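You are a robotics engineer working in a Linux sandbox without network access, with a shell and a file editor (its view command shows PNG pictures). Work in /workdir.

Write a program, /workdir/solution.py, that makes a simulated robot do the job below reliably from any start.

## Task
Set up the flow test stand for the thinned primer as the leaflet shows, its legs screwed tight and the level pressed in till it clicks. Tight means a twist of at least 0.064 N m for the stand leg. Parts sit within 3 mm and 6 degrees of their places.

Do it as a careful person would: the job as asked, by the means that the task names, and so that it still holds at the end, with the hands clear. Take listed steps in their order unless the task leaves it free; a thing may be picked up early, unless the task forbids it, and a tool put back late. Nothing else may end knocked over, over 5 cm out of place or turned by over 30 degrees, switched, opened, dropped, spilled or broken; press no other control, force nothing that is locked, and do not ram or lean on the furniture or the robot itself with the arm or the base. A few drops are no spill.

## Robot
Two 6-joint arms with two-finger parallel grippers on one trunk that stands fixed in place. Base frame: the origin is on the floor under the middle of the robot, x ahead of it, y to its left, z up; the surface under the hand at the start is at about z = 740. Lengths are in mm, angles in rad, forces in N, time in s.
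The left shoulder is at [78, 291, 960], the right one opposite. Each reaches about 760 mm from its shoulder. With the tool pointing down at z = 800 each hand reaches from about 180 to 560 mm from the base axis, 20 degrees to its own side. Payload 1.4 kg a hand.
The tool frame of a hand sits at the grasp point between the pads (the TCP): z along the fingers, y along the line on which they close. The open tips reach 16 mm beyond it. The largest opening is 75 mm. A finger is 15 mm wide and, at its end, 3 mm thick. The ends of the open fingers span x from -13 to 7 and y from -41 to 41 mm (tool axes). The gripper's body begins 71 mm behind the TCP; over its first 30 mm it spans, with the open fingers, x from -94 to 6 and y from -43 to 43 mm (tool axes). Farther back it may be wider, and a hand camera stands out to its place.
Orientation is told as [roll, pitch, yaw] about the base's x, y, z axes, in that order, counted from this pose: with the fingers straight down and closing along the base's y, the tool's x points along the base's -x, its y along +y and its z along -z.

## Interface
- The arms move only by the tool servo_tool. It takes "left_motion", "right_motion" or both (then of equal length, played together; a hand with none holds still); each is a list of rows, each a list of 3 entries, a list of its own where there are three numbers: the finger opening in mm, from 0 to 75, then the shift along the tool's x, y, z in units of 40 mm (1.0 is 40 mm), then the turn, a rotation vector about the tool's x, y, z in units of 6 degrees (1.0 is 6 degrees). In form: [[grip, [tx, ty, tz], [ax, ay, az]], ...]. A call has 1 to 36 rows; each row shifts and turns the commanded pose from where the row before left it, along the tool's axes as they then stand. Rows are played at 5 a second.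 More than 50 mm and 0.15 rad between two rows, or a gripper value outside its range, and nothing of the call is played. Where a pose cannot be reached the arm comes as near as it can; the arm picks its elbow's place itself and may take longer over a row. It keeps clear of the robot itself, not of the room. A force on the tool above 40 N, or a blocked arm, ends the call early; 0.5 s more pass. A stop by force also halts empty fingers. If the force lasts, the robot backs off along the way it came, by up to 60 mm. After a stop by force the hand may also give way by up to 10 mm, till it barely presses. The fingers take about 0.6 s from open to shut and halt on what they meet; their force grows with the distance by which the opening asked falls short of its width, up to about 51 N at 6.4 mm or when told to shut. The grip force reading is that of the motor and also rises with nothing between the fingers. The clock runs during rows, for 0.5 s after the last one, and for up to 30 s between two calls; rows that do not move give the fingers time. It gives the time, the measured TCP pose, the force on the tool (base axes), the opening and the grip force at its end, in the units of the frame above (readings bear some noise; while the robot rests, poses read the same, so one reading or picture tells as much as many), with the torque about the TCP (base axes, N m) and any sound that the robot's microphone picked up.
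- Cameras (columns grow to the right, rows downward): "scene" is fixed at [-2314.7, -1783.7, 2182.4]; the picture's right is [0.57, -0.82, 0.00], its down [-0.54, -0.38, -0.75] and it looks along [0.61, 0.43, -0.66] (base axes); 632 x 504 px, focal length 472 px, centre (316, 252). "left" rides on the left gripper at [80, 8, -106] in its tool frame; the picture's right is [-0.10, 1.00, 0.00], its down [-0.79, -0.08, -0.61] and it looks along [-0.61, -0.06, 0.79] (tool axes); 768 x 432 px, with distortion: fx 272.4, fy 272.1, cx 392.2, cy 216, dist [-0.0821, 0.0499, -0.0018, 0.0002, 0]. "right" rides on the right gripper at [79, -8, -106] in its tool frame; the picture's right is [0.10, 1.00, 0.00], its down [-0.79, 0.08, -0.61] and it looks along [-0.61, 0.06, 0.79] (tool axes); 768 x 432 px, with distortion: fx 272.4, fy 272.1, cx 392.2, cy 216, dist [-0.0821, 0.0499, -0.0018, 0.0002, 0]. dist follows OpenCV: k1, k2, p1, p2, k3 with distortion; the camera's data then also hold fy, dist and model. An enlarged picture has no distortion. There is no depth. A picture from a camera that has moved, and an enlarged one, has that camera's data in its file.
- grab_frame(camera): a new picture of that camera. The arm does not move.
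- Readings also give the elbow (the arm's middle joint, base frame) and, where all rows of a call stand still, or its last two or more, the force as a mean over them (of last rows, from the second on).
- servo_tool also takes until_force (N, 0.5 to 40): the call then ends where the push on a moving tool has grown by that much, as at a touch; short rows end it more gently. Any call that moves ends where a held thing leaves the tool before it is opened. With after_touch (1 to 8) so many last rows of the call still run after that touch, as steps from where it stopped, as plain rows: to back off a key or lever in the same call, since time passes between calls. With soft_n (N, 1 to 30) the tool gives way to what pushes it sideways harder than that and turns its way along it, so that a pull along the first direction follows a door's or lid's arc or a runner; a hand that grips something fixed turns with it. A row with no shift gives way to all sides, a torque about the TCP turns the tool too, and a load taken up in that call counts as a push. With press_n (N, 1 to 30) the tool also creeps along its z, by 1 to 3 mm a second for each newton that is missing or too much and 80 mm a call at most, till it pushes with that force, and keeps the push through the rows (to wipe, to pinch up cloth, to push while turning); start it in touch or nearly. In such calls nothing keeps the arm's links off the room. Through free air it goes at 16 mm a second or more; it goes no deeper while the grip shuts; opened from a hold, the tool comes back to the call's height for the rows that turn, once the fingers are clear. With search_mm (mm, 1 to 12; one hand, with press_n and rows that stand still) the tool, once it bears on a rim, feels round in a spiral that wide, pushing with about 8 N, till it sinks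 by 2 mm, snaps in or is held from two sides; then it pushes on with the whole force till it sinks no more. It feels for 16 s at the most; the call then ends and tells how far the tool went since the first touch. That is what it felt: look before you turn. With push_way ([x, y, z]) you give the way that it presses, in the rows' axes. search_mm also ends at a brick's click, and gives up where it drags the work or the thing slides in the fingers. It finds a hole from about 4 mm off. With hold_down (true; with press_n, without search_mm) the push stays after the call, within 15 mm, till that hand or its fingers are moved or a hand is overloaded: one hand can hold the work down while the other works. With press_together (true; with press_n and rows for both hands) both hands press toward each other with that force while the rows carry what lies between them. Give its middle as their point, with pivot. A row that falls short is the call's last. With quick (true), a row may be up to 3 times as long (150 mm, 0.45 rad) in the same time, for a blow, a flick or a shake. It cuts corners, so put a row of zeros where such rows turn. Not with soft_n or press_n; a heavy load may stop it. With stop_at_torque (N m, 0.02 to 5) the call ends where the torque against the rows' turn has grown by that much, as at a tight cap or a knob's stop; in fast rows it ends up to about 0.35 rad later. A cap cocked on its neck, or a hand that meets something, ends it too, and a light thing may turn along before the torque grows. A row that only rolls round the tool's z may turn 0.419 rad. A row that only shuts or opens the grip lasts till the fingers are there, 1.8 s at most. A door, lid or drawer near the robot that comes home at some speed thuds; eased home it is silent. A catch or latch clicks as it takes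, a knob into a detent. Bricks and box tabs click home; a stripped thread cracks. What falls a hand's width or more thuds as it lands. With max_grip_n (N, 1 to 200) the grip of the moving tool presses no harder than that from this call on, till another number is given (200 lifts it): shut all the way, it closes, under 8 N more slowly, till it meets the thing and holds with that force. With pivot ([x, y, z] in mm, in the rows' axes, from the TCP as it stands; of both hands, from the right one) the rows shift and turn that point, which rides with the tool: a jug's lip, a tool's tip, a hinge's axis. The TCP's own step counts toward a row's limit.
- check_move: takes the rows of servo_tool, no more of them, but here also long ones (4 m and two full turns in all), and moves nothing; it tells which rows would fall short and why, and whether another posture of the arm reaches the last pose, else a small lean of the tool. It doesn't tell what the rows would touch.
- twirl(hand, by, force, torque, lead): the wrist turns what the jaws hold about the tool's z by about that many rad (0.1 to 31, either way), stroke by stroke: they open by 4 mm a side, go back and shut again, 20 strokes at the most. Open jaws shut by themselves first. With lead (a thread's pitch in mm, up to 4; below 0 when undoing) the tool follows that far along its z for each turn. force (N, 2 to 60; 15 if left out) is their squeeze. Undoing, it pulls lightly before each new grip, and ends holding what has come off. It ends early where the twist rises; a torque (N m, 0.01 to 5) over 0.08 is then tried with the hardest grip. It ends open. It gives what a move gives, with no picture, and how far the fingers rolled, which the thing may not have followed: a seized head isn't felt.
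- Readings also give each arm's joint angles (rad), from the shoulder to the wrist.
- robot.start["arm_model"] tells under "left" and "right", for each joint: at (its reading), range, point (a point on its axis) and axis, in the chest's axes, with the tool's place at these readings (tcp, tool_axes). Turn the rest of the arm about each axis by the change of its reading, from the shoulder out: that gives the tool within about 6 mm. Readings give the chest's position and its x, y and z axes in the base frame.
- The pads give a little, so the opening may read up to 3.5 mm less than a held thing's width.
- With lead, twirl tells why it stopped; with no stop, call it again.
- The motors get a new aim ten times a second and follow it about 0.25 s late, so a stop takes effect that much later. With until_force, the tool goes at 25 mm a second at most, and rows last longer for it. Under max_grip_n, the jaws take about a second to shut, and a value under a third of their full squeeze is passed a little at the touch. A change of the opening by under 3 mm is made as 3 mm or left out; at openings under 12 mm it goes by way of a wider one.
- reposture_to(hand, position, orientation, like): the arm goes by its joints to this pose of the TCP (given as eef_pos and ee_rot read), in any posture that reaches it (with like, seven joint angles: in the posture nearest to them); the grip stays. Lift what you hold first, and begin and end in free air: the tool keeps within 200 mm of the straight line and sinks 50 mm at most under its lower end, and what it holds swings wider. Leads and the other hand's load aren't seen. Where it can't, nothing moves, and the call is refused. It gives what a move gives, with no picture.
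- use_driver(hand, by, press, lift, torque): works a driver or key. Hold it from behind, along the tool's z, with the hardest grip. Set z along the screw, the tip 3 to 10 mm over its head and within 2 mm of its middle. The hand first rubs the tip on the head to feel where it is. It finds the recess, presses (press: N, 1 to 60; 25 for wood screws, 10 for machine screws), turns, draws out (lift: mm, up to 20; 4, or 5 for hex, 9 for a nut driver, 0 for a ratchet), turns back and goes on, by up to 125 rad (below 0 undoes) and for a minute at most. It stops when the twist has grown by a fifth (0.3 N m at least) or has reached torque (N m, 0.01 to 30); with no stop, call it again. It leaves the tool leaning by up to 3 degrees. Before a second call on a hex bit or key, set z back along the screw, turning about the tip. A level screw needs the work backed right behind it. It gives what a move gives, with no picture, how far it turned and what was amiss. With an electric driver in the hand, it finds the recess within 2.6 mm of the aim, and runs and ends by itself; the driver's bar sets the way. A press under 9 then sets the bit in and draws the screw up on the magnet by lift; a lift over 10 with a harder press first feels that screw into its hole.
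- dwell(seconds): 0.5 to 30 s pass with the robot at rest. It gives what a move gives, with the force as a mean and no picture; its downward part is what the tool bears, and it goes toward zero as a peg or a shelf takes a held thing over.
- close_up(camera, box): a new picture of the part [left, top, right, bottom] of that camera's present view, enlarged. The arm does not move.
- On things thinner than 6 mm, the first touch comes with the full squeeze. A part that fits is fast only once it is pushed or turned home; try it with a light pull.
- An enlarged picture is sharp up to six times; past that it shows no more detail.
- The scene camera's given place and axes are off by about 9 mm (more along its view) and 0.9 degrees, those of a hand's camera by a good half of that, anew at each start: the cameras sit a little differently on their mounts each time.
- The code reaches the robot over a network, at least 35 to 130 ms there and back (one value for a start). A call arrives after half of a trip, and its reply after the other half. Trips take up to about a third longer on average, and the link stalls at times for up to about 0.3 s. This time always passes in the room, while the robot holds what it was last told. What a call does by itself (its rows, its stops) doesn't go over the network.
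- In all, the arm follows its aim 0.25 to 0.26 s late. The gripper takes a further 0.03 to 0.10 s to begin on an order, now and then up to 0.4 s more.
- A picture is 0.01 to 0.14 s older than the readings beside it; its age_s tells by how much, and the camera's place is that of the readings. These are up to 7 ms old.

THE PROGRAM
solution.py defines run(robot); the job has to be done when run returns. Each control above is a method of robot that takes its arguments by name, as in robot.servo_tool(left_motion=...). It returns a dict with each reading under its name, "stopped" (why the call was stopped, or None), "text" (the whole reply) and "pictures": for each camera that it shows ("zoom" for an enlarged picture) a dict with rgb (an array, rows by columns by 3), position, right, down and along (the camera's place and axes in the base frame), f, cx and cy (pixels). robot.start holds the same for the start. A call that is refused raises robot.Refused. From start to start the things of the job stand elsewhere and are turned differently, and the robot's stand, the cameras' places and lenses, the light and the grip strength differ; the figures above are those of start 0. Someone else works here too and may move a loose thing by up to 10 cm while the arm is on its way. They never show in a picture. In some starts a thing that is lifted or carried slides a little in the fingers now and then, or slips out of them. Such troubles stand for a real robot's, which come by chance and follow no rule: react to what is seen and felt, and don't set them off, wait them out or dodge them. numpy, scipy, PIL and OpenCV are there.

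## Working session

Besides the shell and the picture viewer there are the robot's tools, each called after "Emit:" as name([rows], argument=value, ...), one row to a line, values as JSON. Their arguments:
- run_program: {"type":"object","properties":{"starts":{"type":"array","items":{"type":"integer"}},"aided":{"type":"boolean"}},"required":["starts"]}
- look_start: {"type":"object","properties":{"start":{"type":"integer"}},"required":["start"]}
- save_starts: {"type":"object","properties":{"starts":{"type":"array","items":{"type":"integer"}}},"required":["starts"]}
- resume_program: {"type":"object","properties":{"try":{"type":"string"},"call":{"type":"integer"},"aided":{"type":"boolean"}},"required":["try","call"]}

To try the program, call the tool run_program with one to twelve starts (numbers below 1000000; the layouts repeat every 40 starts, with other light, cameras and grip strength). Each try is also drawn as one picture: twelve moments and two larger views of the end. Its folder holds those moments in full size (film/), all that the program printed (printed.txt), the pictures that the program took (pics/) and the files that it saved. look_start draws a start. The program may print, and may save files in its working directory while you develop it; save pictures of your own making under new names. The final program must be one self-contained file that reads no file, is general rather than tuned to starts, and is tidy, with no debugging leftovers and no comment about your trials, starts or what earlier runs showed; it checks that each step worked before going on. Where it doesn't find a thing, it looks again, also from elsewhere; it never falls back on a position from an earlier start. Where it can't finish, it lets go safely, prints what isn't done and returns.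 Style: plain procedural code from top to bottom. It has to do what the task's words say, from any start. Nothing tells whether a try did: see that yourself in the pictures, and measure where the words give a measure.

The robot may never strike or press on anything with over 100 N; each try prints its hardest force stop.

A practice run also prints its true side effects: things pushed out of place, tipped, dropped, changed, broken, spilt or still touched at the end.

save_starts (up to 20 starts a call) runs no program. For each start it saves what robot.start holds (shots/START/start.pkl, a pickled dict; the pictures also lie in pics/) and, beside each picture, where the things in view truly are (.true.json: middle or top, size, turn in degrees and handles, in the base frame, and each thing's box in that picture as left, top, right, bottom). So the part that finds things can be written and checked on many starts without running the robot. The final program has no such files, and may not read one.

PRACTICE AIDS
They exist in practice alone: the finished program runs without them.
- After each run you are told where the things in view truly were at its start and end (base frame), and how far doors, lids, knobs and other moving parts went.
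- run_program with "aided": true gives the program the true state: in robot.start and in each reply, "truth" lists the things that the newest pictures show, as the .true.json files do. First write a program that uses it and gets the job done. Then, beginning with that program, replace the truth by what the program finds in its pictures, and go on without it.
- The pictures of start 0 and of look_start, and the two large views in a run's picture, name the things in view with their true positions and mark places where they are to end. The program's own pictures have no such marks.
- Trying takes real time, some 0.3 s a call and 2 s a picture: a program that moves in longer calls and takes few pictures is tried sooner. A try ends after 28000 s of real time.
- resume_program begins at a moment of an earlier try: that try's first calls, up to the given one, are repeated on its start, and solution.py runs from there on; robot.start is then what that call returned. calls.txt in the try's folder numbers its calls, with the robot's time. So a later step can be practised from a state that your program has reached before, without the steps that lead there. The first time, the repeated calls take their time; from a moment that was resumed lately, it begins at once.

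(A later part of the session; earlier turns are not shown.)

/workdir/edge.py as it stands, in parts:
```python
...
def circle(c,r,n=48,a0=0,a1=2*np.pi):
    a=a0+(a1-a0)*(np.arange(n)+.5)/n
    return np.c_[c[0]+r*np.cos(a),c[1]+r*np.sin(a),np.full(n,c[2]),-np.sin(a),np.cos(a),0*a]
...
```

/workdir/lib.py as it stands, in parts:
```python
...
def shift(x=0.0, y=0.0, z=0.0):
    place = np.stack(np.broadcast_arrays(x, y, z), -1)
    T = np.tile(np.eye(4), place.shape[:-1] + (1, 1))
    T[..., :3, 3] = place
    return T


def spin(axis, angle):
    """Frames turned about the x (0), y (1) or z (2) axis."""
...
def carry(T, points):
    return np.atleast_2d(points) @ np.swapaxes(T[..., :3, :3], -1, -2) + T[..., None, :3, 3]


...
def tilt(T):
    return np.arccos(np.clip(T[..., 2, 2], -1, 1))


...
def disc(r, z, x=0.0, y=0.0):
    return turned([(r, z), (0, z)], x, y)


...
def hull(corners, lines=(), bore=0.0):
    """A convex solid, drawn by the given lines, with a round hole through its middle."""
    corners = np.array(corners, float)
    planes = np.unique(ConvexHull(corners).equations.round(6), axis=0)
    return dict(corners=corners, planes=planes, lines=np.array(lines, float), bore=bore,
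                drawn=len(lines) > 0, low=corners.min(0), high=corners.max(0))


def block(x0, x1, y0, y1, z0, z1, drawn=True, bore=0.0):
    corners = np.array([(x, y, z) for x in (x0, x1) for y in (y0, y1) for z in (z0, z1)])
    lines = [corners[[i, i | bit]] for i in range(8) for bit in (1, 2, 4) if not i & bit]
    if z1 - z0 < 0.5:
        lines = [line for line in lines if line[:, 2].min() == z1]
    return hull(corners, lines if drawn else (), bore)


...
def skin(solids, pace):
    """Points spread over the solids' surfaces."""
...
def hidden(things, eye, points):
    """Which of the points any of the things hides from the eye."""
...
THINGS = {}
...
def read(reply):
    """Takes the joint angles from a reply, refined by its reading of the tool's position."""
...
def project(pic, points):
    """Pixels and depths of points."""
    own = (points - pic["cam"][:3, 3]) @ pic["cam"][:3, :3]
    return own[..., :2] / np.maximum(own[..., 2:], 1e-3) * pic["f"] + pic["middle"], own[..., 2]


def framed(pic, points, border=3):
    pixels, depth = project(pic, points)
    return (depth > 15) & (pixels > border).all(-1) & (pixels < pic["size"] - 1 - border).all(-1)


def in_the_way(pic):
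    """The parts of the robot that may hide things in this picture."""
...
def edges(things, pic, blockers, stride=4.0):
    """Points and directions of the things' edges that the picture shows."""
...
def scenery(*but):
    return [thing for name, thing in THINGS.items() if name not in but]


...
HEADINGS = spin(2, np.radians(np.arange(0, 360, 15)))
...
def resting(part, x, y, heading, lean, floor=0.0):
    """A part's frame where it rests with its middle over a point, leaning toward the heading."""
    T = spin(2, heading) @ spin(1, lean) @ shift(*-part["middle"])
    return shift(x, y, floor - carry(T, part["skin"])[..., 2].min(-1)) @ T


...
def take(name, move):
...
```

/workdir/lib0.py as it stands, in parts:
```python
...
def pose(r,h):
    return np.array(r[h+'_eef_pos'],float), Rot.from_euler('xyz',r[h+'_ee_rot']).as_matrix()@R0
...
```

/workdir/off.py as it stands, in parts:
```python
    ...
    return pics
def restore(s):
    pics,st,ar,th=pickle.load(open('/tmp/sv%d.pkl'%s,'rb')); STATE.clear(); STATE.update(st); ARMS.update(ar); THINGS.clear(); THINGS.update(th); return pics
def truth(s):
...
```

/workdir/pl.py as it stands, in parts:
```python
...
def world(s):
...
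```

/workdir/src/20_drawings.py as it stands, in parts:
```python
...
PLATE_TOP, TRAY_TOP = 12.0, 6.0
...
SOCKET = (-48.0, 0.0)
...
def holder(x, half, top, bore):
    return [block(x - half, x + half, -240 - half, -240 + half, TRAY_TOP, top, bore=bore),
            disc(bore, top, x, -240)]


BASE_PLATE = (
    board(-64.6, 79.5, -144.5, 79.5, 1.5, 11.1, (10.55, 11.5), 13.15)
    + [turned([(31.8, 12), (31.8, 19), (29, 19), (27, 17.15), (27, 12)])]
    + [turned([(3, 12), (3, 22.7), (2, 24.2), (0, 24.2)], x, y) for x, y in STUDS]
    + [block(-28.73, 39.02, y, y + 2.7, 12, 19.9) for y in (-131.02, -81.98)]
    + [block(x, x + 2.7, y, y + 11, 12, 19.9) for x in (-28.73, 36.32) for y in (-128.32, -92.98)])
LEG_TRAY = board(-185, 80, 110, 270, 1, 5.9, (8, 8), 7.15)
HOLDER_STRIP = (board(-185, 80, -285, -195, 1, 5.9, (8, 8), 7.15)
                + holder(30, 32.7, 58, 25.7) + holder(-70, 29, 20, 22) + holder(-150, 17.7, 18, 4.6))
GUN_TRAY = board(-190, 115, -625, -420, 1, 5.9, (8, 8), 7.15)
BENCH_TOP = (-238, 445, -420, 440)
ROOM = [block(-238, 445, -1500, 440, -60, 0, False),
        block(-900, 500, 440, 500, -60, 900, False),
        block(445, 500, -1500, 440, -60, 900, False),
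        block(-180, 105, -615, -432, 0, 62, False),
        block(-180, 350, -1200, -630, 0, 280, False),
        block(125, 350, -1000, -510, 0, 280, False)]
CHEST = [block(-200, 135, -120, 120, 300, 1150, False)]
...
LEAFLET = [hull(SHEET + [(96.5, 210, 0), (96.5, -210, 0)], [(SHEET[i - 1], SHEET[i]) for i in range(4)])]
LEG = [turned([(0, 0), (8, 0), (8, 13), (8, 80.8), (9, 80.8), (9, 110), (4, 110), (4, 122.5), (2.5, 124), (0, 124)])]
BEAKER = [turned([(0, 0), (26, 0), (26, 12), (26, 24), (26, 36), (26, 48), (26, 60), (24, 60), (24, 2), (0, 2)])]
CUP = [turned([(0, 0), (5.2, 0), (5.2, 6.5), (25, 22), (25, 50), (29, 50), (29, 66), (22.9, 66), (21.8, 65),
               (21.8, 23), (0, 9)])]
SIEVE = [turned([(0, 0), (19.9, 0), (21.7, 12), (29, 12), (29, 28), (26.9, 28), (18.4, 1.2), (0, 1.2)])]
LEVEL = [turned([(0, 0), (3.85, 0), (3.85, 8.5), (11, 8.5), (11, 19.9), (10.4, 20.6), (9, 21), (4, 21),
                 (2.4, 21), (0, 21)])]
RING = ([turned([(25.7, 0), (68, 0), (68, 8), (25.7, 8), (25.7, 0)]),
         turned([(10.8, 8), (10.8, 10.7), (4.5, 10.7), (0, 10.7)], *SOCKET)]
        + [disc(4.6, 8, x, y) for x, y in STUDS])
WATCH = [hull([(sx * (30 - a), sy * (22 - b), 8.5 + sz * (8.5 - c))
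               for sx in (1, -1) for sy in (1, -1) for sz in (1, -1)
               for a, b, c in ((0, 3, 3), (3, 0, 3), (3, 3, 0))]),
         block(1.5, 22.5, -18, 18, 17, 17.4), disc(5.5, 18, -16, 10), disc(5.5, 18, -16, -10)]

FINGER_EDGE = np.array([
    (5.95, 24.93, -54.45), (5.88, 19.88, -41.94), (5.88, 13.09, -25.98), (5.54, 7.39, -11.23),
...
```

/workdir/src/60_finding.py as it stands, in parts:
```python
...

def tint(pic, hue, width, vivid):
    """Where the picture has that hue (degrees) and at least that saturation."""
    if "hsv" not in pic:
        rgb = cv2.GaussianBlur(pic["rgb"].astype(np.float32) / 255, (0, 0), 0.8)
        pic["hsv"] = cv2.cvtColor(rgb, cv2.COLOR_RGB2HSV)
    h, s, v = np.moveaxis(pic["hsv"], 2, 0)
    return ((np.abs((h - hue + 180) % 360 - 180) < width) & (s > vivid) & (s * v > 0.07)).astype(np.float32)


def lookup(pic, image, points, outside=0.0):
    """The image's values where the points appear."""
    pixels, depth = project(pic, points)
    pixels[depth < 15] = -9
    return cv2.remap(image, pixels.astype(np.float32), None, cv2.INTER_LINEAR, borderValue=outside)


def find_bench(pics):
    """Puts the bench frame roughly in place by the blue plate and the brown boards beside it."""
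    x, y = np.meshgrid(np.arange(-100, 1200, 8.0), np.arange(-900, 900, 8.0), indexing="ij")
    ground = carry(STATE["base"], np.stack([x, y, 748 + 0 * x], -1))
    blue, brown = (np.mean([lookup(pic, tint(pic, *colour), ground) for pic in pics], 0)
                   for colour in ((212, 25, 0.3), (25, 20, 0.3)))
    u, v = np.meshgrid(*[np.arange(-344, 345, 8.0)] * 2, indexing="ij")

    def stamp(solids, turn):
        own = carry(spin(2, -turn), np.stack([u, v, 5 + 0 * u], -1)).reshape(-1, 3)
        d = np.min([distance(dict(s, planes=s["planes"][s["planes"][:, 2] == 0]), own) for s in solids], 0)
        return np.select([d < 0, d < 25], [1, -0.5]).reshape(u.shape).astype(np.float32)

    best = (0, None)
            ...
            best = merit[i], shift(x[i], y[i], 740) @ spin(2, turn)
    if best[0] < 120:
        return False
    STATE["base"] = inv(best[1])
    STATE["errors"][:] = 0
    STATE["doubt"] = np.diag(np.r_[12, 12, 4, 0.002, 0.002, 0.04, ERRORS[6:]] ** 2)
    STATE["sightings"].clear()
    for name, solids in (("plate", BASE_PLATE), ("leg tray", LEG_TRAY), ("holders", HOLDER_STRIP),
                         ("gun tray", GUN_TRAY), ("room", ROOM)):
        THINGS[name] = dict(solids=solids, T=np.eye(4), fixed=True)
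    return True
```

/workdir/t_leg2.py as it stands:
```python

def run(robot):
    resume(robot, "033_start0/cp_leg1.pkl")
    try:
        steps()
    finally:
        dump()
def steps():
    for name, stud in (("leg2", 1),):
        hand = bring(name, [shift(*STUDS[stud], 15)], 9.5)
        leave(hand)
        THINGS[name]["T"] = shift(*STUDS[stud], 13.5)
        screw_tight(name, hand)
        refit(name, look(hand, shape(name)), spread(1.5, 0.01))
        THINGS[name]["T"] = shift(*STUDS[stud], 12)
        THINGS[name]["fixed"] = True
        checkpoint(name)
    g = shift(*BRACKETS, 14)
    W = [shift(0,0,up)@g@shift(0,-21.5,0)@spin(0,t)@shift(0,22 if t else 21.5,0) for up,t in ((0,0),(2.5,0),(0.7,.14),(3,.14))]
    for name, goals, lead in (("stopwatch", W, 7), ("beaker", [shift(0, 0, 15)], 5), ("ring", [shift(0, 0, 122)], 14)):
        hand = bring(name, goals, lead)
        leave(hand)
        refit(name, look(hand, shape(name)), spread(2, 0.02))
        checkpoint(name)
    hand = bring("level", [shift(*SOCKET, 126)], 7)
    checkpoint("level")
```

View /workdir/v/a.png

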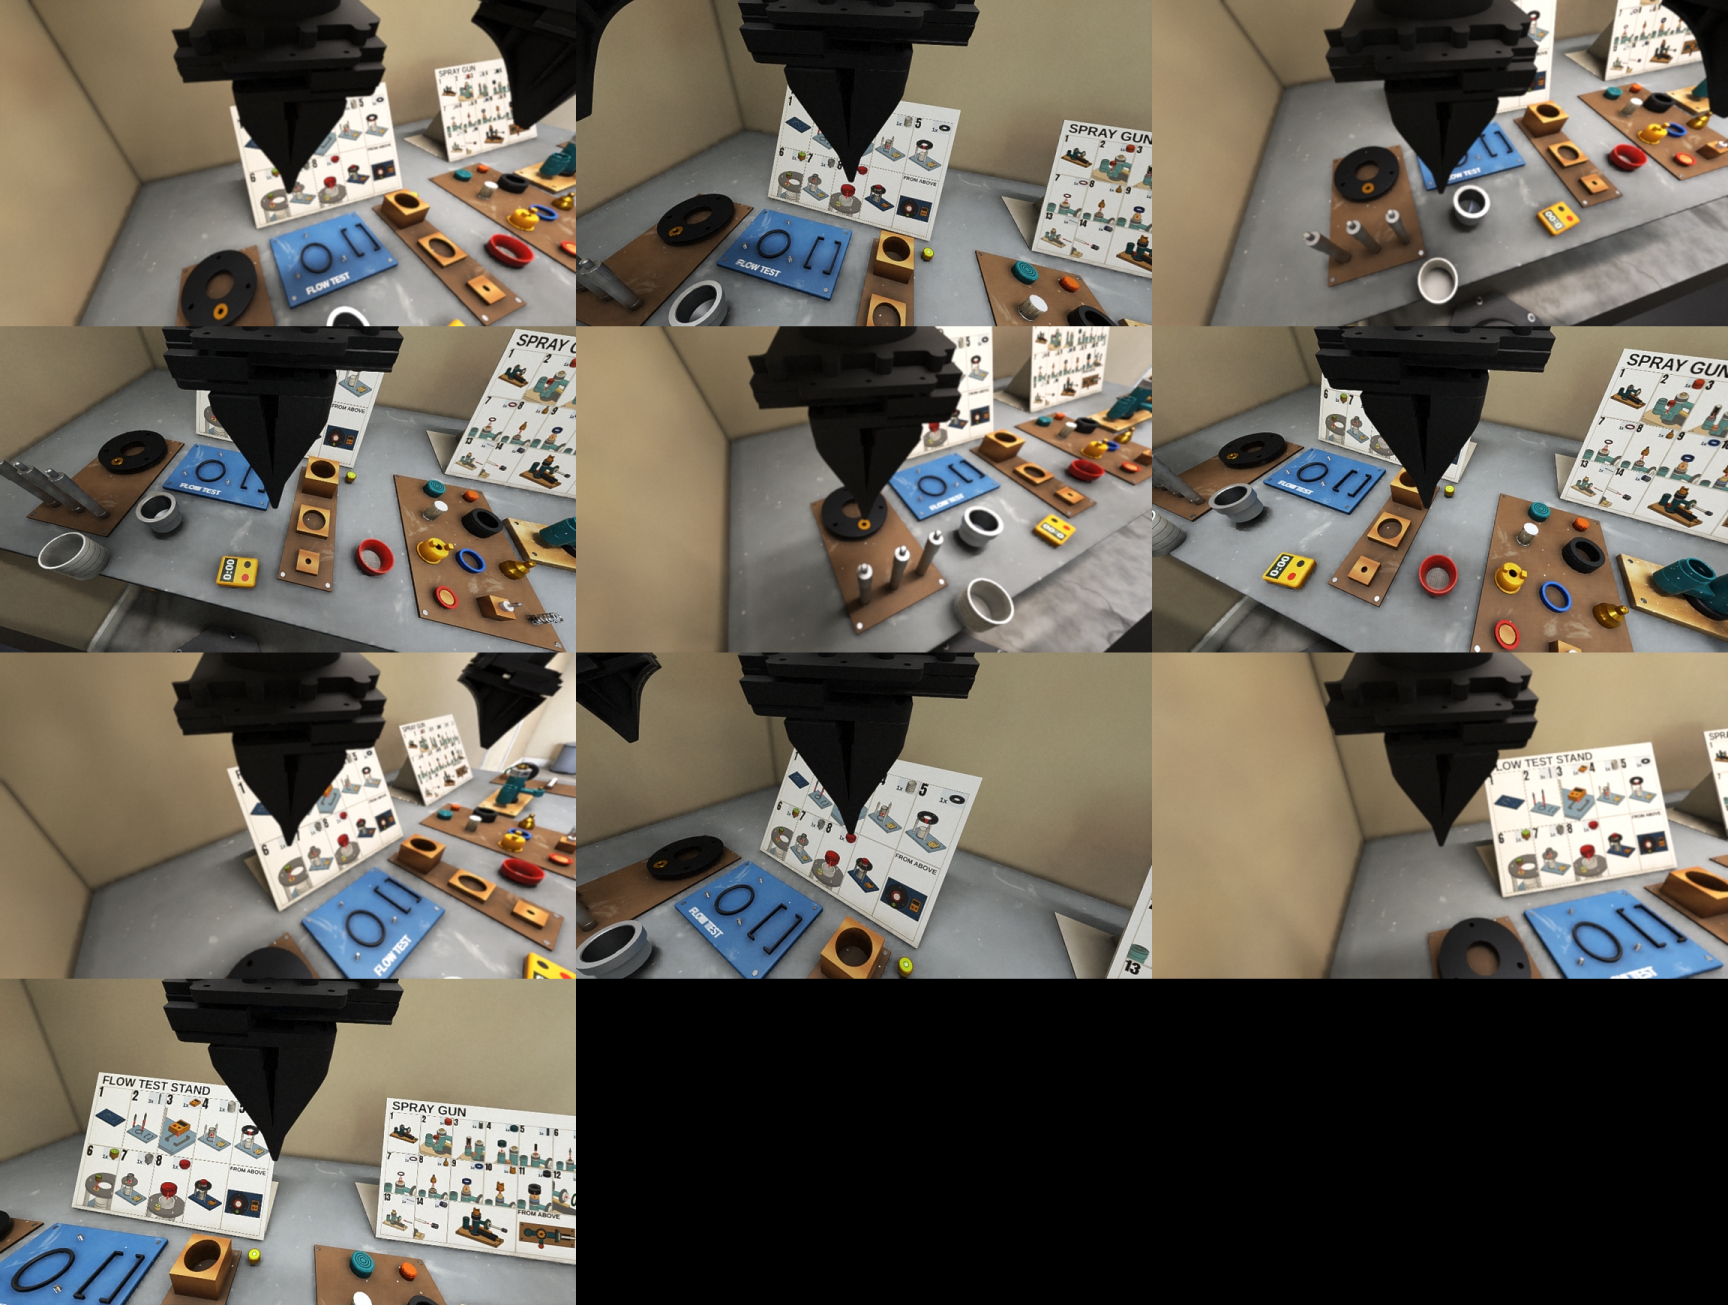

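```bash
cd /workdir; python3 - <<'EOF'
import re
s=open('src/20_drawings.py').read()
old=s[s.index('WATCH = [hull'):s.index('FINGER_EDGE = ')]
new='''WATCH = [hull([(sx * (30 - a), sy * (22 - b), 8.5 + sz * (8.5 - c))
               for sx in (1, -1) for sy in (1, -1) for sz in (1, -1)
               for a, b, c in ((0, 3, 3), (3, 0, 3), (3, 3, 0))], block(-29.1, 29.1, -21.1, 21.1, 0.9, 16.1)["lines"]),
         block(1.5, 22.5, -18, 18, 17, 17.4), disc(5.5, 18, -16, 10), disc(5.5, 18, -16, -10)]

'''
open('src/20_drawings.py','w').write(s.replace(old,new))
EOF
cat > src/58_parts.py <<'EOF'


# ---------------------------------------------------------------- the loose parts

# Colours as hue, width of hue, and least and most saturation.
GREY, RED, YELLOW = (0, 181, 0, 0.33), (3, 17, 0.5, 1), (45, 20, 0.42, 1)
BRASS, LIME, BLUE, BROWN = (37, 19, 0.42, 1), (70, 18, 0.4, 1), (212, 25, 0.3, 1), (25, 20, 0.3, 1)


def part(solids, colour, marks=(), is_round=True, **more):
    """A part with its colour, and with marks of other colours: each a colour and points on its surface."""
    points = skin(solids, 7)
    middle = Z * points[:, 2].max() / 2
    return dict(more, solids=solids, skin=points, middle=middle, size=norm(points - middle, axis=1).max(),
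                colour=colour, marks=marks, round=is_round)


def patch(x, y, z, r):
    return np.array([(x + r * np.cos(a), y + r * np.sin(a), z) for a in np.arange(12) * np.pi / 6])


ANY_PITCH, FROM_ABOVE = np.arange(-180, 180, 10), np.arange(-30, 71, 10)
SIDEWAYS = (np.pi / 2, -np.pi / 2)
WATCH_SIDES = ([(x, 0, 3, 14.5, way, 44) for x in (-17, 0, 17) for way in (0, np.pi)]
               + [(0, y, 3, 14.5, way, 60) for y in (-9, 0, 9) for way in SIDEWAYS])

# Each part: the squeeze that it needs, the tilts (degrees) at which it rests, those at which it may be set down.
PARTS = {
    "leaflet": part(LEAFLET, GREY, is_round=False, rests=[0]),
    "ring": part(RING, GREY, [(BRASS, patch(*SOCKET, 10.8, 7.5))], False, force=200, rests=[0], stops=[0],
                 grips=grips([(46, 0, 0, 8, way, 44) for way in SIDEWAYS], FROM_ABOVE, HEADINGS)),
    "leg": part(LEG, GREY, force=30, rests=[0, 89], stops=[0, 89],
                grips=grips([(0, 0, 81, 110, 0, 18)], ANY_PITCH)),
    "sieve": part(SIEVE, RED, force=15, rests=[0, 13, 53, 90, 180], stops=[0, 53, 90],
                  grips=grips([(0, 0, 12, 28, 0, 58)], ANY_PITCH)),
    "stopwatch": part(WATCH, YELLOW, [(RED, patch(-16, -10, 18.1, 2.5))], False, force=25, rests=[0], stops=[0],
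                      grips=grips(WATCH_SIDES, FROM_ABOVE)),
    "cup": part(CUP, GREY, force=30, rests=[0, 48, 82, 180], stops=[48, 82],
                grips=grips([(0, 0, 50, 66, 0, 58)], ANY_PITCH)),
    "beaker": part(BEAKER, GREY, force=15, rests=[0, 90, 180], stops=[0, 90],
                   grips=grips([(0, 0, 40, 60, 0, 52)] + [(25, 0, 44, 60, way, 2) for way in SIDEWAYS], ANY_PITCH)),
    "level": part(LEVEL, BRASS, [(LIME, patch(0, 0, 21.1, 6.5))], force=25, rests=[0, 50, 90, 180], stops=[90, 110],
                  grips=grips([(0, 0, 8.5, 20.5, 0, 22)], ANY_PITCH)),
}
EOF
python3 - <<'EOF'
s=open('/workdir/src/60_finding.py').read()
a=s.index('def tint'); b=s.index('def lookup')
s=s[:a]+'''def tint(pic, colour):
    """Where the picture has that colour."""
    if colour not in pic:
        rgb = cv2.GaussianBlur(pic["rgb"].astype(np.float32) / 255, (0, 0), 0.8)
        h, s, v = np.moveaxis(cv2.cvtColor(rgb, cv2.COLOR_RGB2HSV), 2, 0)
        hue, width, least, most = colour
        s = s * (s * v > 0.07)
        pic[colour] = ((np.abs((h - hue + 180) % 360 - 180) < width) & (s >= least) & (s <= most)).astype(np.float32)
    return pic[colour]


'''+s[b:]
s=s.replace('''tint(pic, *colour), ground) for pic in pics], 0)
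                   for colour in ((212, 25, 0.3), (25, 20, 0.3)))''','''tint(pic, colour), ground) for pic in pics], 0) for colour in (BLUE, BROWN))''')
s+='''

def ridges(tones, faint):
    """How clearly an edge passes each pixel, for eight directions of its normal."""
    dx, dy = (cv2.Sobel(tones, -1, *order, scale=0.125) for order in ((1, 0), (0, 1)))
    rises = np.array([norm(dx * np.cos(a) + dy * np.sin(a), axis=2) for a in np.arange(8) * np.pi / 8], np.float32)
    strength = np.clip((rises - 1.5 * np.roll(rises, 4, 0)) / np.float32(faint) - 0.5, 0, None)
    return strength / (strength + 1.5)


def covered(pic, things):
    """Where in the picture the things are."""
    u, v = np.meshgrid(*(np.arange(1.5, n, 4) for n in pic["size"]))
    rays = np.stack([u - pic["middle"][0], v - pic["middle"][1], pic["f"] + 0 * u], -1) * 1500 / pic["f"]
    mask = hidden(things, pic["cam"][:3, 3], carry(pic["cam"], rays.reshape(-1, 3))).reshape(u.shape)
    return cv2.dilate(cv2.resize(mask.astype(np.float32), tuple(pic["size"])), np.ones((5, 5)))


def spots(part, pics, known):
    """Points in space at which the pictures show something like the part that no known thing accounts for."""
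    pace = min(part["size"] / 3, 12)
    x0, x1, y0, y1 = BENCH_TOP
    grid = np.stack(np.meshgrid(np.arange(x0, x1 - 100, pace), np.arange(y0, y1, pace),
                                [12.0, 28, 48, 72, 105, 140]), -1).reshape(-1, 3)
    boards = [thing for thing in known if "skin" not in thing]
    votes, voices = np.zeros(len(grid)), np.full(len(grid), 0.6)
    for pic in pics:
        eye, robot = pic["cam"][:3, 3], in_the_way(pic)
        clear = 1 - covered(pic, [thing for thing in known if "skin" in thing] + robot)
        for pixel in project(pic, edges(boards, pic, boards, 2.0)[:, :3])[0]:
            cv2.circle(clear, pixel.round().astype(int), 3, 0.0, -1)
        like = cv2.blur(tint(pic, part["colour"]), (3, 3))
        if part["colour"] != RED:
            like = like * cv2.dilate(ridges(pic["tones"], pic["faint"]).max(0), np.ones((5, 5)))
        like = like + sum(2 * tint(pic, colour) for colour, _ in part["marks"])
        rows = np.flatnonzero(framed(pic, grid))
        rows = rows[~hidden(known + robot, eye, grid[rows])]
        blur = 0.45 * min(part["size"], 40) * pic["f"] / eye[2] / 1.3
        for total, image in ((votes, like * clear), (voices, clear)):
            total[rows] += lookup(pic, cv2.GaussianBlur(image, (0, 0), blur), grid[rows, None].reshape(1, -1, 3)[:, :32000])[0] if len(rows) <= 32000 else np.concatenate([lookup(pic, cv2.GaussianBlur(image, (0, 0), blur), grid[r][None])[0] for r in np.array_split(rows, 8)])
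    merit = votes / voices * (1 - grid[:, 2] / 400)
    while merit.max() > 0.04:
        spot = grid[merit.argmax()]
        yield spot, merit.max()
        merit[norm((grid - spot) * [1, 1, 0.6], axis=1) < 0.9 * part["size"]] = 0
'''
open('/workdir/src/60_finding.py','w').write(s)
EOF
python3 build.py t_common.py t_leg2.py; cat build.py; cat > sp.py <<'EOF'
from pl import *
import itertools
for s in map(int,sys.argv[1:]):
    pics=world(s); W=dict(THINGS); out=[]
    lf={5:(212,-113,-92),10:(266,46,-92),14:(266,-115,-82),0:(235,95,-98)}.get(s)
    if lf: THINGS['leaflet']=dict(PARTS['leaflet'],T=shift(lf[0],lf[1],0)@spin(2,np.radians(lf[2]+90)))
    names=['sieve','stopwatch','cup','beaker','level']
    for n in names: THINGS.pop(n,None)
    for n in names:
        t=time.time(); sp=list(itertools.islice(spots(PARTS[n],pics,scenery('room')),4))
        c=carry(W[n]['T'],PARTS[n]['middle'])[0] if n in W else np.zeros(3)
        print(s,n,'%.1fs'%(time.time()-t),' | '.join('%.2f %s'%(m,(p-c).round() if norm(p-c)<40 else '@%s'%p.round()) for p,m in sp))
        if n in W: THINGS[n]=W[n]
EOF
python3 sp.py 0 5 10 14
```

```text
import glob,sys
# build.py [main file]  -> solution.py ; lib.py holds the library alone
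lib=''.join(open(f).read() for f in sorted(glob.glob('/workdir/src/[1-8]*.py')))
open('/workdir/lib.py','w').write(lib)
extra=''.join(open(f).read() for f in sys.argv[1:])
open('/workdir/solution.py','w').write(lib+extra)
0 sieve 0.5s 0.71 [  8. -18.  -6.] | 0.65 [-3. 15. 10.] | 0.51 @[ -98. -259.   48.] | 0.43 [-24.  -7.  -6.]
0 stopwatch 1.1s 0.63 [17. -1.  3.] | 0.55 @[-166. -420.   48.] | 0.54 @[ -94. -420.   28.] | 0.48 @[-190. -372.  105.]
0 cup 1.1s 0.59 @[-118.  384.   12.] | 0.58 [-26.   3. -21.] | 0.57 [10. -9. 15.] | 0.55 @[  86. -228.   12.]
0 beaker 1.1s 0.59 [ -5.  13. -18.] | 0.56 @[  14. -168.   12.] | 0.56 [ -5. -23.  -2.] | 0.50 @[-94. 420.  12.]
0 level 2.0s 1.22 [ 1. -1.  2.] | 0.83 [ 1.  9. 18.] | 0.67 @[ -64. -232.   28.] | 0.67 [  1. -15.   2.]
5 sieve 0.5s 0.65 [  8. -16.  -2.] | 0.60 [ 8. 16. 14.] | 0.46 @[-131. -313.   48.] | 0.42 [-24.   5.  14.]
5 stopwatch 1.0s 0.58 @[-154. -420.   28.] | 0.56 [  0. -12.   3.] | 0.54 @[ -94. -420.   28.] | 0.44 @[-166. -384.   48.]
5 cup 1.1s 0.62 [ 19.   6. -21.] | 0.58 [-17.   6.  15.] | 0.57 @[-214.   96.   12.] | 0.54 [ -5. -30. -21.]
5 beaker 1.1s 0.58 [ 14.  -6. -18.] | 0.51 [ 14.  30. -18.] | 0.47 [-10. -30.  18.] | 0.46 @[-130. -324.   12.]
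5 level 2.0s 1.31 @[  71. -309.   12.] | 1.23 @[  62. -309.   28.] | 0.79 @[  81. -319.   12.] | 0.62 @[ -98. -420.   28.]
10 sieve 0.5s 0.64 [ 18. -14.  -2.] | 0.59 [-4.  7. 14.] | 0.44 [-15. -25.  -2.] | 0.42 @[ -66. -334.   48.]
10 stopwatch 1.0s 0.61 @[-154. -420.   28.] | 0.56 [ 1. -6.  3.] | 0.53 @[ -70. -228.   28.] | 0.52 @[ -94. -420.   28.]
10 cup 1.0s 0.62 @[ 38. 372.  12.] | 0.59 [ 12.   6. -21.] | 0.57 @[ 62. 408.  12.] | 0.55 @[ 26. 336.  48.]
10 beaker 1.0s 0.62 [  2.  13. -18.] | 0.57 @[ 62. 408.  12.] | 0.56 [-10. -23.  -2.] | 0.50 @[ 74. 372.  12.]
10 level 1.8s 1.25 [6. 1. 2.] | 1.21 [-4.  1. 18.] | 0.82 [ 6. -8. 18.] | 0.77 [16. -8.  2.]
14 sieve 0.5s 0.67 [  6. -17.  -2.] | 0.62 [ 6. 15. 14.] | 0.47 @[ -98. -323.   48.] | 0.42 [-26.   4.  14.]
14 stopwatch 1.0s 0.62 [19. -8.  3.] | 0.50 @[-166. -420.   48.] | 0.49 @[ -94. -420.   48.] | 0.45 [-5. 16.  3.]
14 cup 1.0s 0.68 [-13.  -8. -14.] | 0.61 @[-154.   48.   12.] | 0.61 @[  38. -372.   12.] | 0.57 @[ -22. -324.   48.]
14 beaker 1.0s 0.61 [ -4.   6. -18.] | 0.52 [  8. -30. -18.] | 0.50 @[ -10. -336.   12.] | 0.49 @[-118.   60.   12.]
14 level 1.8s 0.65 @[ -64. -227.   28.] | 0.63 @[ -59. -241.   28.] | 0.62 [ 2. -1.  2.] | 0.60 @[ -98. -420.   28.]
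```

```bash
cd /workdir; python3 - <<'EOF'
s=open('/workdir/src/20_drawings.py').read()
s=s.replace('''        block(445, 500, -1500, 440, -60, 900, False),
        block(-180, 105, -615, -432, 0, 62, False),
        block(-180, 350, -1200, -630, 0, 280, False),
        block(125, 350, -1000, -510, 0, 280, False)]''','''        block(445, 500, -1500, 440, -60, 900, False)]
SPRAY_GUN = [block(-180, 105, -615, -432, 0, 62, False),
             block(-180, 350, -1200, -630, 0, 280, False),
             block(125, 350, -1000, -510, 0, 280, False)]''')
s=s.replace('''            disc(bore, top, x, -240)]''','''            disc(bore, top, x, -240), disc(bore, TRAY_TOP, x, -240)]''')
open('/workdir/src/20_drawings.py','w').write(s)
s=open('/workdir/src/60_finding.py').read()
s=s[:s.index('def spots')]
s=s.replace('''("gun tray", GUN_TRAY), ("room", ROOM)):
        THINGS[name] = dict(solids=solids, T=np.eye(4), fixed=True)''','''("gun tray", GUN_TRAY)):
        THINGS[name] = dict(solids=solids, T=np.eye(4), fixed=True, board=True)
    THINGS.update(room=dict(solids=ROOM, T=np.eye(4)), gun=dict(solids=SPRAY_GUN, T=np.eye(4)))''')
a=s.index('def lookup'); b=s.index('def find_bench')
s=s[:a]+'''def lookup(pic, image, points):
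    """The image's values where the points appear."""
    u, v = np.moveaxis(np.clip(project(pic, points)[0].round(), 0, pic["size"] - 1).astype(int), -1, 0)
    return image[v, u] * framed(pic, points, 0)


'''+s[b:]
s+='''def spots(part, pics, known):
    """Points in space at which the pictures show something like the part that no known thing accounts for."""
    size = min(part["size"], 40)
    x0, x1, y0, y1 = BENCH_TOP
    grid = np.stack(np.meshgrid(np.arange(x0, x1 - 100, size / 3), np.arange(y0, y1, size / 3),
                                [12.0, 28, 48, 72, 105, 140]), -1).reshape(-1, 3)
    boards = [thing for thing in known if "board" in thing]
    votes, voices = np.zeros(len(grid)), np.full(len(grid), 0.6)
    for pic in pics:
        eye, robot = pic["cam"][:3, 3], in_the_way(pic)
        clear = 1 - covered(pic, [thing for thing in known if "board" not in thing] + robot)
        for pixel in project(pic, edges(boards, pic, boards, 2.0)[:, :3])[0]:
            cv2.circle(clear, pixel.round().astype(int), 3, 0.0, -1)
        like = cv2.blur(tint(pic, part["colour"]), (3, 3))
        if part["colour"] != RED:
            like = like * cv2.dilate(ridges(pic["tones"], pic["faint"]).max(0), np.ones((5, 5)))
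        like = like + sum(2 * tint(pic, colour) for colour, _ in part["marks"])
        rows = np.flatnonzero(framed(pic, grid))
        rows = rows[~hidden(known + robot, eye, grid[rows])]
        for total, image in ((votes, like * clear), (voices, clear)):
            total[rows] += lookup(pic, cv2.GaussianBlur(image, (0, 0), 0.5 * size * pic["f"] / eye[2]), grid[rows])
    merit = votes / voices * (1 - grid[:, 2] / 400)
    while merit.max() > 0.04:
        spot = grid[merit.argmax()]
        yield spot
        merit[norm((grid - spot) * [1, 1, 0.6], axis=1) < 1.2 * size] = 0


def aimed(pic, part, spot, known):
    """What a picture tells around a spot, as seen straight on: eight layers of edges, then one for each colour."""
    eye = pic["cam"][:3, 3]
    ahead = (spot - eye) / norm(spot - eye)
    right = np.cross(pic["cam"][:3, 1], ahead)
    right /= norm(right)
    pace = max(part["size"] / 26, 0.6)
    view = dict(cam=shift(*eye), f=norm(spot - eye) / pace, middle=np.array([64, 64]), size=np.array([128, 128]))
    view["cam"][:3, :3] = np.c_[right, np.cross(ahead, right), ahead]
    u, v = np.meshgrid(*[np.arange(-64, 64) * pace] * 2)
    plane = spot + u[..., None] * right + v[..., None] * view["cam"][:3, 1]
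    before = (plane[::2, ::2] - 0.3 * part["size"] * ahead).reshape(-1, 3)
    shown = framed(pic, before) & ~hidden(known + in_the_way(pic), eye, before)
    shown = cv2.erode(cv2.resize(shown.reshape(64, 64).astype(np.float32), (128, 128)), np.ones((3, 3)))
    pixels = project(pic, plane)[0].astype(np.float32)
    coarse = pic["f"] / view["f"]

    def warped(image):
        return cv2.remap(cv2.GaussianBlur(image, (0, 0), 0.4 * coarse), pixels, None, cv2.INTER_LINEAR,
                         borderMode=cv2.BORDER_REPLICATE)

    lines = ridges(warped(pic["tones"]), 0.5 * pic["faint"] * min(coarse, 1))
    lines = np.array([cv2.blur(cv2.dilate(layer, np.ones((2, 2))), (2, 2), anchor=(0, 0)) for layer in lines])
    lines -= 0.08 + np.array([cv2.GaussianBlur(layer, (0, 0), 6) for layer in lines]) / 2 + cv2.GaussianBlur(lines.mean(0), (0, 0), 6) / 2
    colours = [warped(tint(pic, part["colour"])) - (0.9 if part["colour"] == GREY else 0.6)]
    colours += [warped(tint(pic, colour)) - 0.3 for colour, _ in part["marks"]]
    view.update(layers=(np.concatenate([lines, colours]) * shown).ravel(), worth=shown[44:84, 44:84].mean() * min(coarse, 1))
    return view


def likeness(part, T, view, offsets):
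    """How much the view looks like the part at this pose, shifted by each of the offsets."""
    thing = dict(part, T=T)
    E = edges([thing], view, [thing], 4.0)
    pixels = project(view, E[:, :3])[0]
    du, dv = (project(view, E[:, :3] + 0.1 * E[:, 3:])[0] - pixels).T
    layers, weights = [np.round(np.arctan2(du, -dv) * 8 / np.pi) % 8], [np.ones(len(E))]
    paint = [carry(T, part["middle"] + 0.9 * (part["skin"][:: len(part["skin"]) // 30] - part["middle"]))]
    for _, points in part["marks"]:
        points = carry(T, points)
        paint.append(points[~hidden([thing], view["cam"][:3, 3], points)])
    pixels = np.vstack([pixels, project(view, np.vstack(paint))[0]])
    layers += [np.full(len(points), 8 + i) for i, points in enumerate(paint)]
    weights += [np.full(len(points), 1.0 if i else 0.7) for i, points in enumerate(paint)]
    middle = carry(T, part["middle"])
    moves = (project(view, middle + offsets)[0] - project(view, middle)[0]).round() @ [1, 128]
    cells = np.concatenate(layers) * 128 ** 2 + pixels.round() @ [1, 128]
    return view["layers"].take((cells + moves[:, None]).astype(int), mode="clip") @ np.concatenate(weights)


def poses_at(part, spot, pics, known, leans):
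    """The poses near a spot that look most like the part, the best first."""
    views = [aimed(pic, part, spot, known) for pic in pics if framed(pic, spot[None])[0]]
    views = sorted(views, key=lambda view: -view["worth"])[:4]
    steps = np.arange(-9, 10) * max(part["size"] / 16, 1.2)
    offsets = np.stack(np.meshgrid(steps, steps, [0, 3, 6, 12]), -1).reshape(-1, 3)
    found = []
    for lean in np.radians(leans):
        for heading in np.radians(np.arange(0, 360, 15) if np.sin(lean) > 0.01 or not part["round"] else [0]):
            T = resting(part, *spot[:2], heading, lean)
            merit = sum(likeness(part, T, view, offsets) for view in views) - 0.3 * offsets[:, 2]
            found.append((merit.max(), shift(*offsets[merit.argmax()]) @ T))
    return sorted(found, key=lambda pose: -pose[0])
'''
open('/workdir/src/60_finding.py','w').write(s)
EOF
python3 build.py t_common.py t_leg2.py; python3 - <<'EOF'
s=open('/workdir/off.py').read()
s=s.replace("THINGS.update(th); return pics","THINGS.update(th); fresh(); return pics")
s=s.replace("def restore(s):",'''def fresh():
    for name, solids in (("plate", BASE_PLATE), ("leg tray", LEG_TRAY), ("holders", HOLDER_STRIP), ("gun tray", GUN_TRAY)):
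        THINGS[name] = dict(solids=solids, T=np.eye(4), fixed=True, board=True)
    THINGS.update(room=dict(solids=ROOM, T=np.eye(4)), gun=dict(solids=SPRAY_GUN, T=np.eye(4)))
def restore(s):''')
open('/workdir/off.py','w').write(s)
EOF
cat > sp.py <<'EOF'
from pl import *
import itertools
for s in map(int,sys.argv[1:]):
    pics=world(s); W=dict(THINGS); out=[]
    lf={5:(212,-113,-92),10:(266,46,-92),14:(266,-115,-82),0:(235,95,-98)}.get(s)
    if lf: THINGS['leaflet']=dict(PARTS['leaflet'],T=shift(lf[0],lf[1],0)@spin(2,np.radians(lf[2]+90)))
    names=['sieve','stopwatch','cup','beaker','level']
    for n in names: THINGS.pop(n,None)
    for n in names:
        P=PARTS[n]; t=time.time(); sp=list(itertools.islice(spots(P,pics,scenery('room')),4))
        c=carry(W[n]['T'],P['middle'])[0] if n in W else np.zeros(3); out=[]
        for p in sp:
            m,T=poses_at(P,p,pics,scenery('room'),P['rests'])[0]; q=carry(T,P['middle'])[0]
            out.append('%.0f %s t%.0f'%(m,(q-c).round() if norm(q-c)<40 else '@%s'%q.round(),np.degrees(tilt(T))))
        print(s,n,'%.1fs'%(time.time()-t),' | '.join(out))
        if n in W: THINGS[n]=W[n]
EOF
python3 sp.py 0 5 10 14
```

```text
0 sieve 2.3s 214 [-1.  1.  3.] t13 | 138 [-4.  7.  6.] t13 | 5 [  4. -21.   6.] t53 | 20 @[ -80. -235.   30.] t13
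0 stopwatch 2.2s 112 [-1.  1.  0.] t0 | 102 [-1.  3.  0.] t0 | 14 @[-35. 239.   9.] t0 | 3 @[-143.  138.    9.] t0
0 cup 2.8s 108 @[-116.  366.   33.] t0 | 110 [ 2. -1.  0.] t0 | 95 [ 4. -0.  0.] t0 | 79 @[-118.  365.   33.] t0
0 beaker 2.3s 139 [-0. -1.  3.] t0 | 121 [ 1. -1.  0.] t0 | 43 @[  36. -169.   36.] t0 | 42 @[-216.  -88.   38.] t90
0 level 3.7s 204 [ 1. -1.  0.] t0 | 82 @[ -53. -221.   22.] t50 | 67 @[ -75. -228.   16.] t50 | 86 @[-145. -212.   13.] t50
5 sieve 2.3s 204 [-0.  2.  4.] t13 | 198 [ 1. -0.  0.] t0 | -5 @[ -82. -427.   35.] t90 | 8 @[-125. -309.   41.] t90
5 stopwatch 2.1s 111 [0. 2. 0.] t0 | 40 @[-152. -232.   12.] t0 | 13 @[-141.  170.    9.] t0 | 12 @[-78. 148.   9.] t0
5 cup 2.6s 173 [ 0. -1.  0.] t0 | 92 @[-230.  100.   33.] t0 | 88 [10. 20.  5.] t48 | 61 [-2. 31. -4.] t48
5 beaker 2.0s 164 [1. 2. 3.] t0 | 46 @[-218.  161.   29.] t90 | 25 @[-218.   21.   30.] t0 | 19 @[-119. -336.   26.] t90
5 level 3.7s 195 @[  68. -310.   10.] t0 | 193 @[  66. -311.   14.] t0 | 65 @[ -91. -221.   14.] t90 | 40 @[ 47. 112.  10.] t50
10 sieve 2.2s 203 [-1.  2.  0.] t0 | 198 [0. 0. 0.] t0 | -1 @[ -19. -438.   32.] t90 | 29 @[ -52. -331.   41.] t90
10 stopwatch 2.0s 149 [-1.  1.  0.] t0 | 71 @[ -70. -230.   12.] t0 | 57 @[-152. -232.    9.] t0 | 22 @[-141.  170.    9.] t0
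10 cup 2.6s 167 @[ 31. 356.  33.] t0 | 153 [-0. -1.  0.] t0 | 80 @[ 55. 385.  29.] t48 | 120 [-5.  2.  3.] t0
10 beaker 2.1s 189 [-1. -2.  6.] t0 | 186 [-3. -2.  0.] t0 | 42 [21. 24. -1.] t90 | 54 @[  97. -342.   30.] t0
10 level 3.5s 166 [-1.  0.  4.] t0 | 86 [7. 0. 6.] t50 | 71 @[ -54. -223.   22.] t50 | 132 [ 1. -2.  0.] t0
14 sieve 2.3s 204 [-0. -1.  0.] t0 | 202 [-1. -1.  0.] t0 | -6 [ 11. -31.  10.] t53 | 12 @[ -96. -320.   41.] t90
14 stopwatch 2.0s 120 [-1. -1.  0.] t0 | 14 @[-143.  167.    9.] t0 | 119 [-1.  0.  0.] t0 | -7 @[-54. 146.   9.] t0
14 cup 2.5s 111 [-2.  0.  3.] t82 | 120 @[-153.   38.   33.] t0 | 70 [-4.  2.  3.] t82 | 23 [ 11. -31.  -0.] t48
14 beaker 1.9s 182 [-0. -1.  3.] t0 | 37 @[   9. -355.   26.] t90 | 4 [11. 28.  8.] t90 | 4 [ 0. 19. -4.] t90
14 level 3.4s 79 @[ -56. -222.   23.] t90 | 81 @[ -94. -232.   10.] t50 | 71 @[ -53. -236.   22.] t50 | 37 @[ 46. 116.  10.] t50
```

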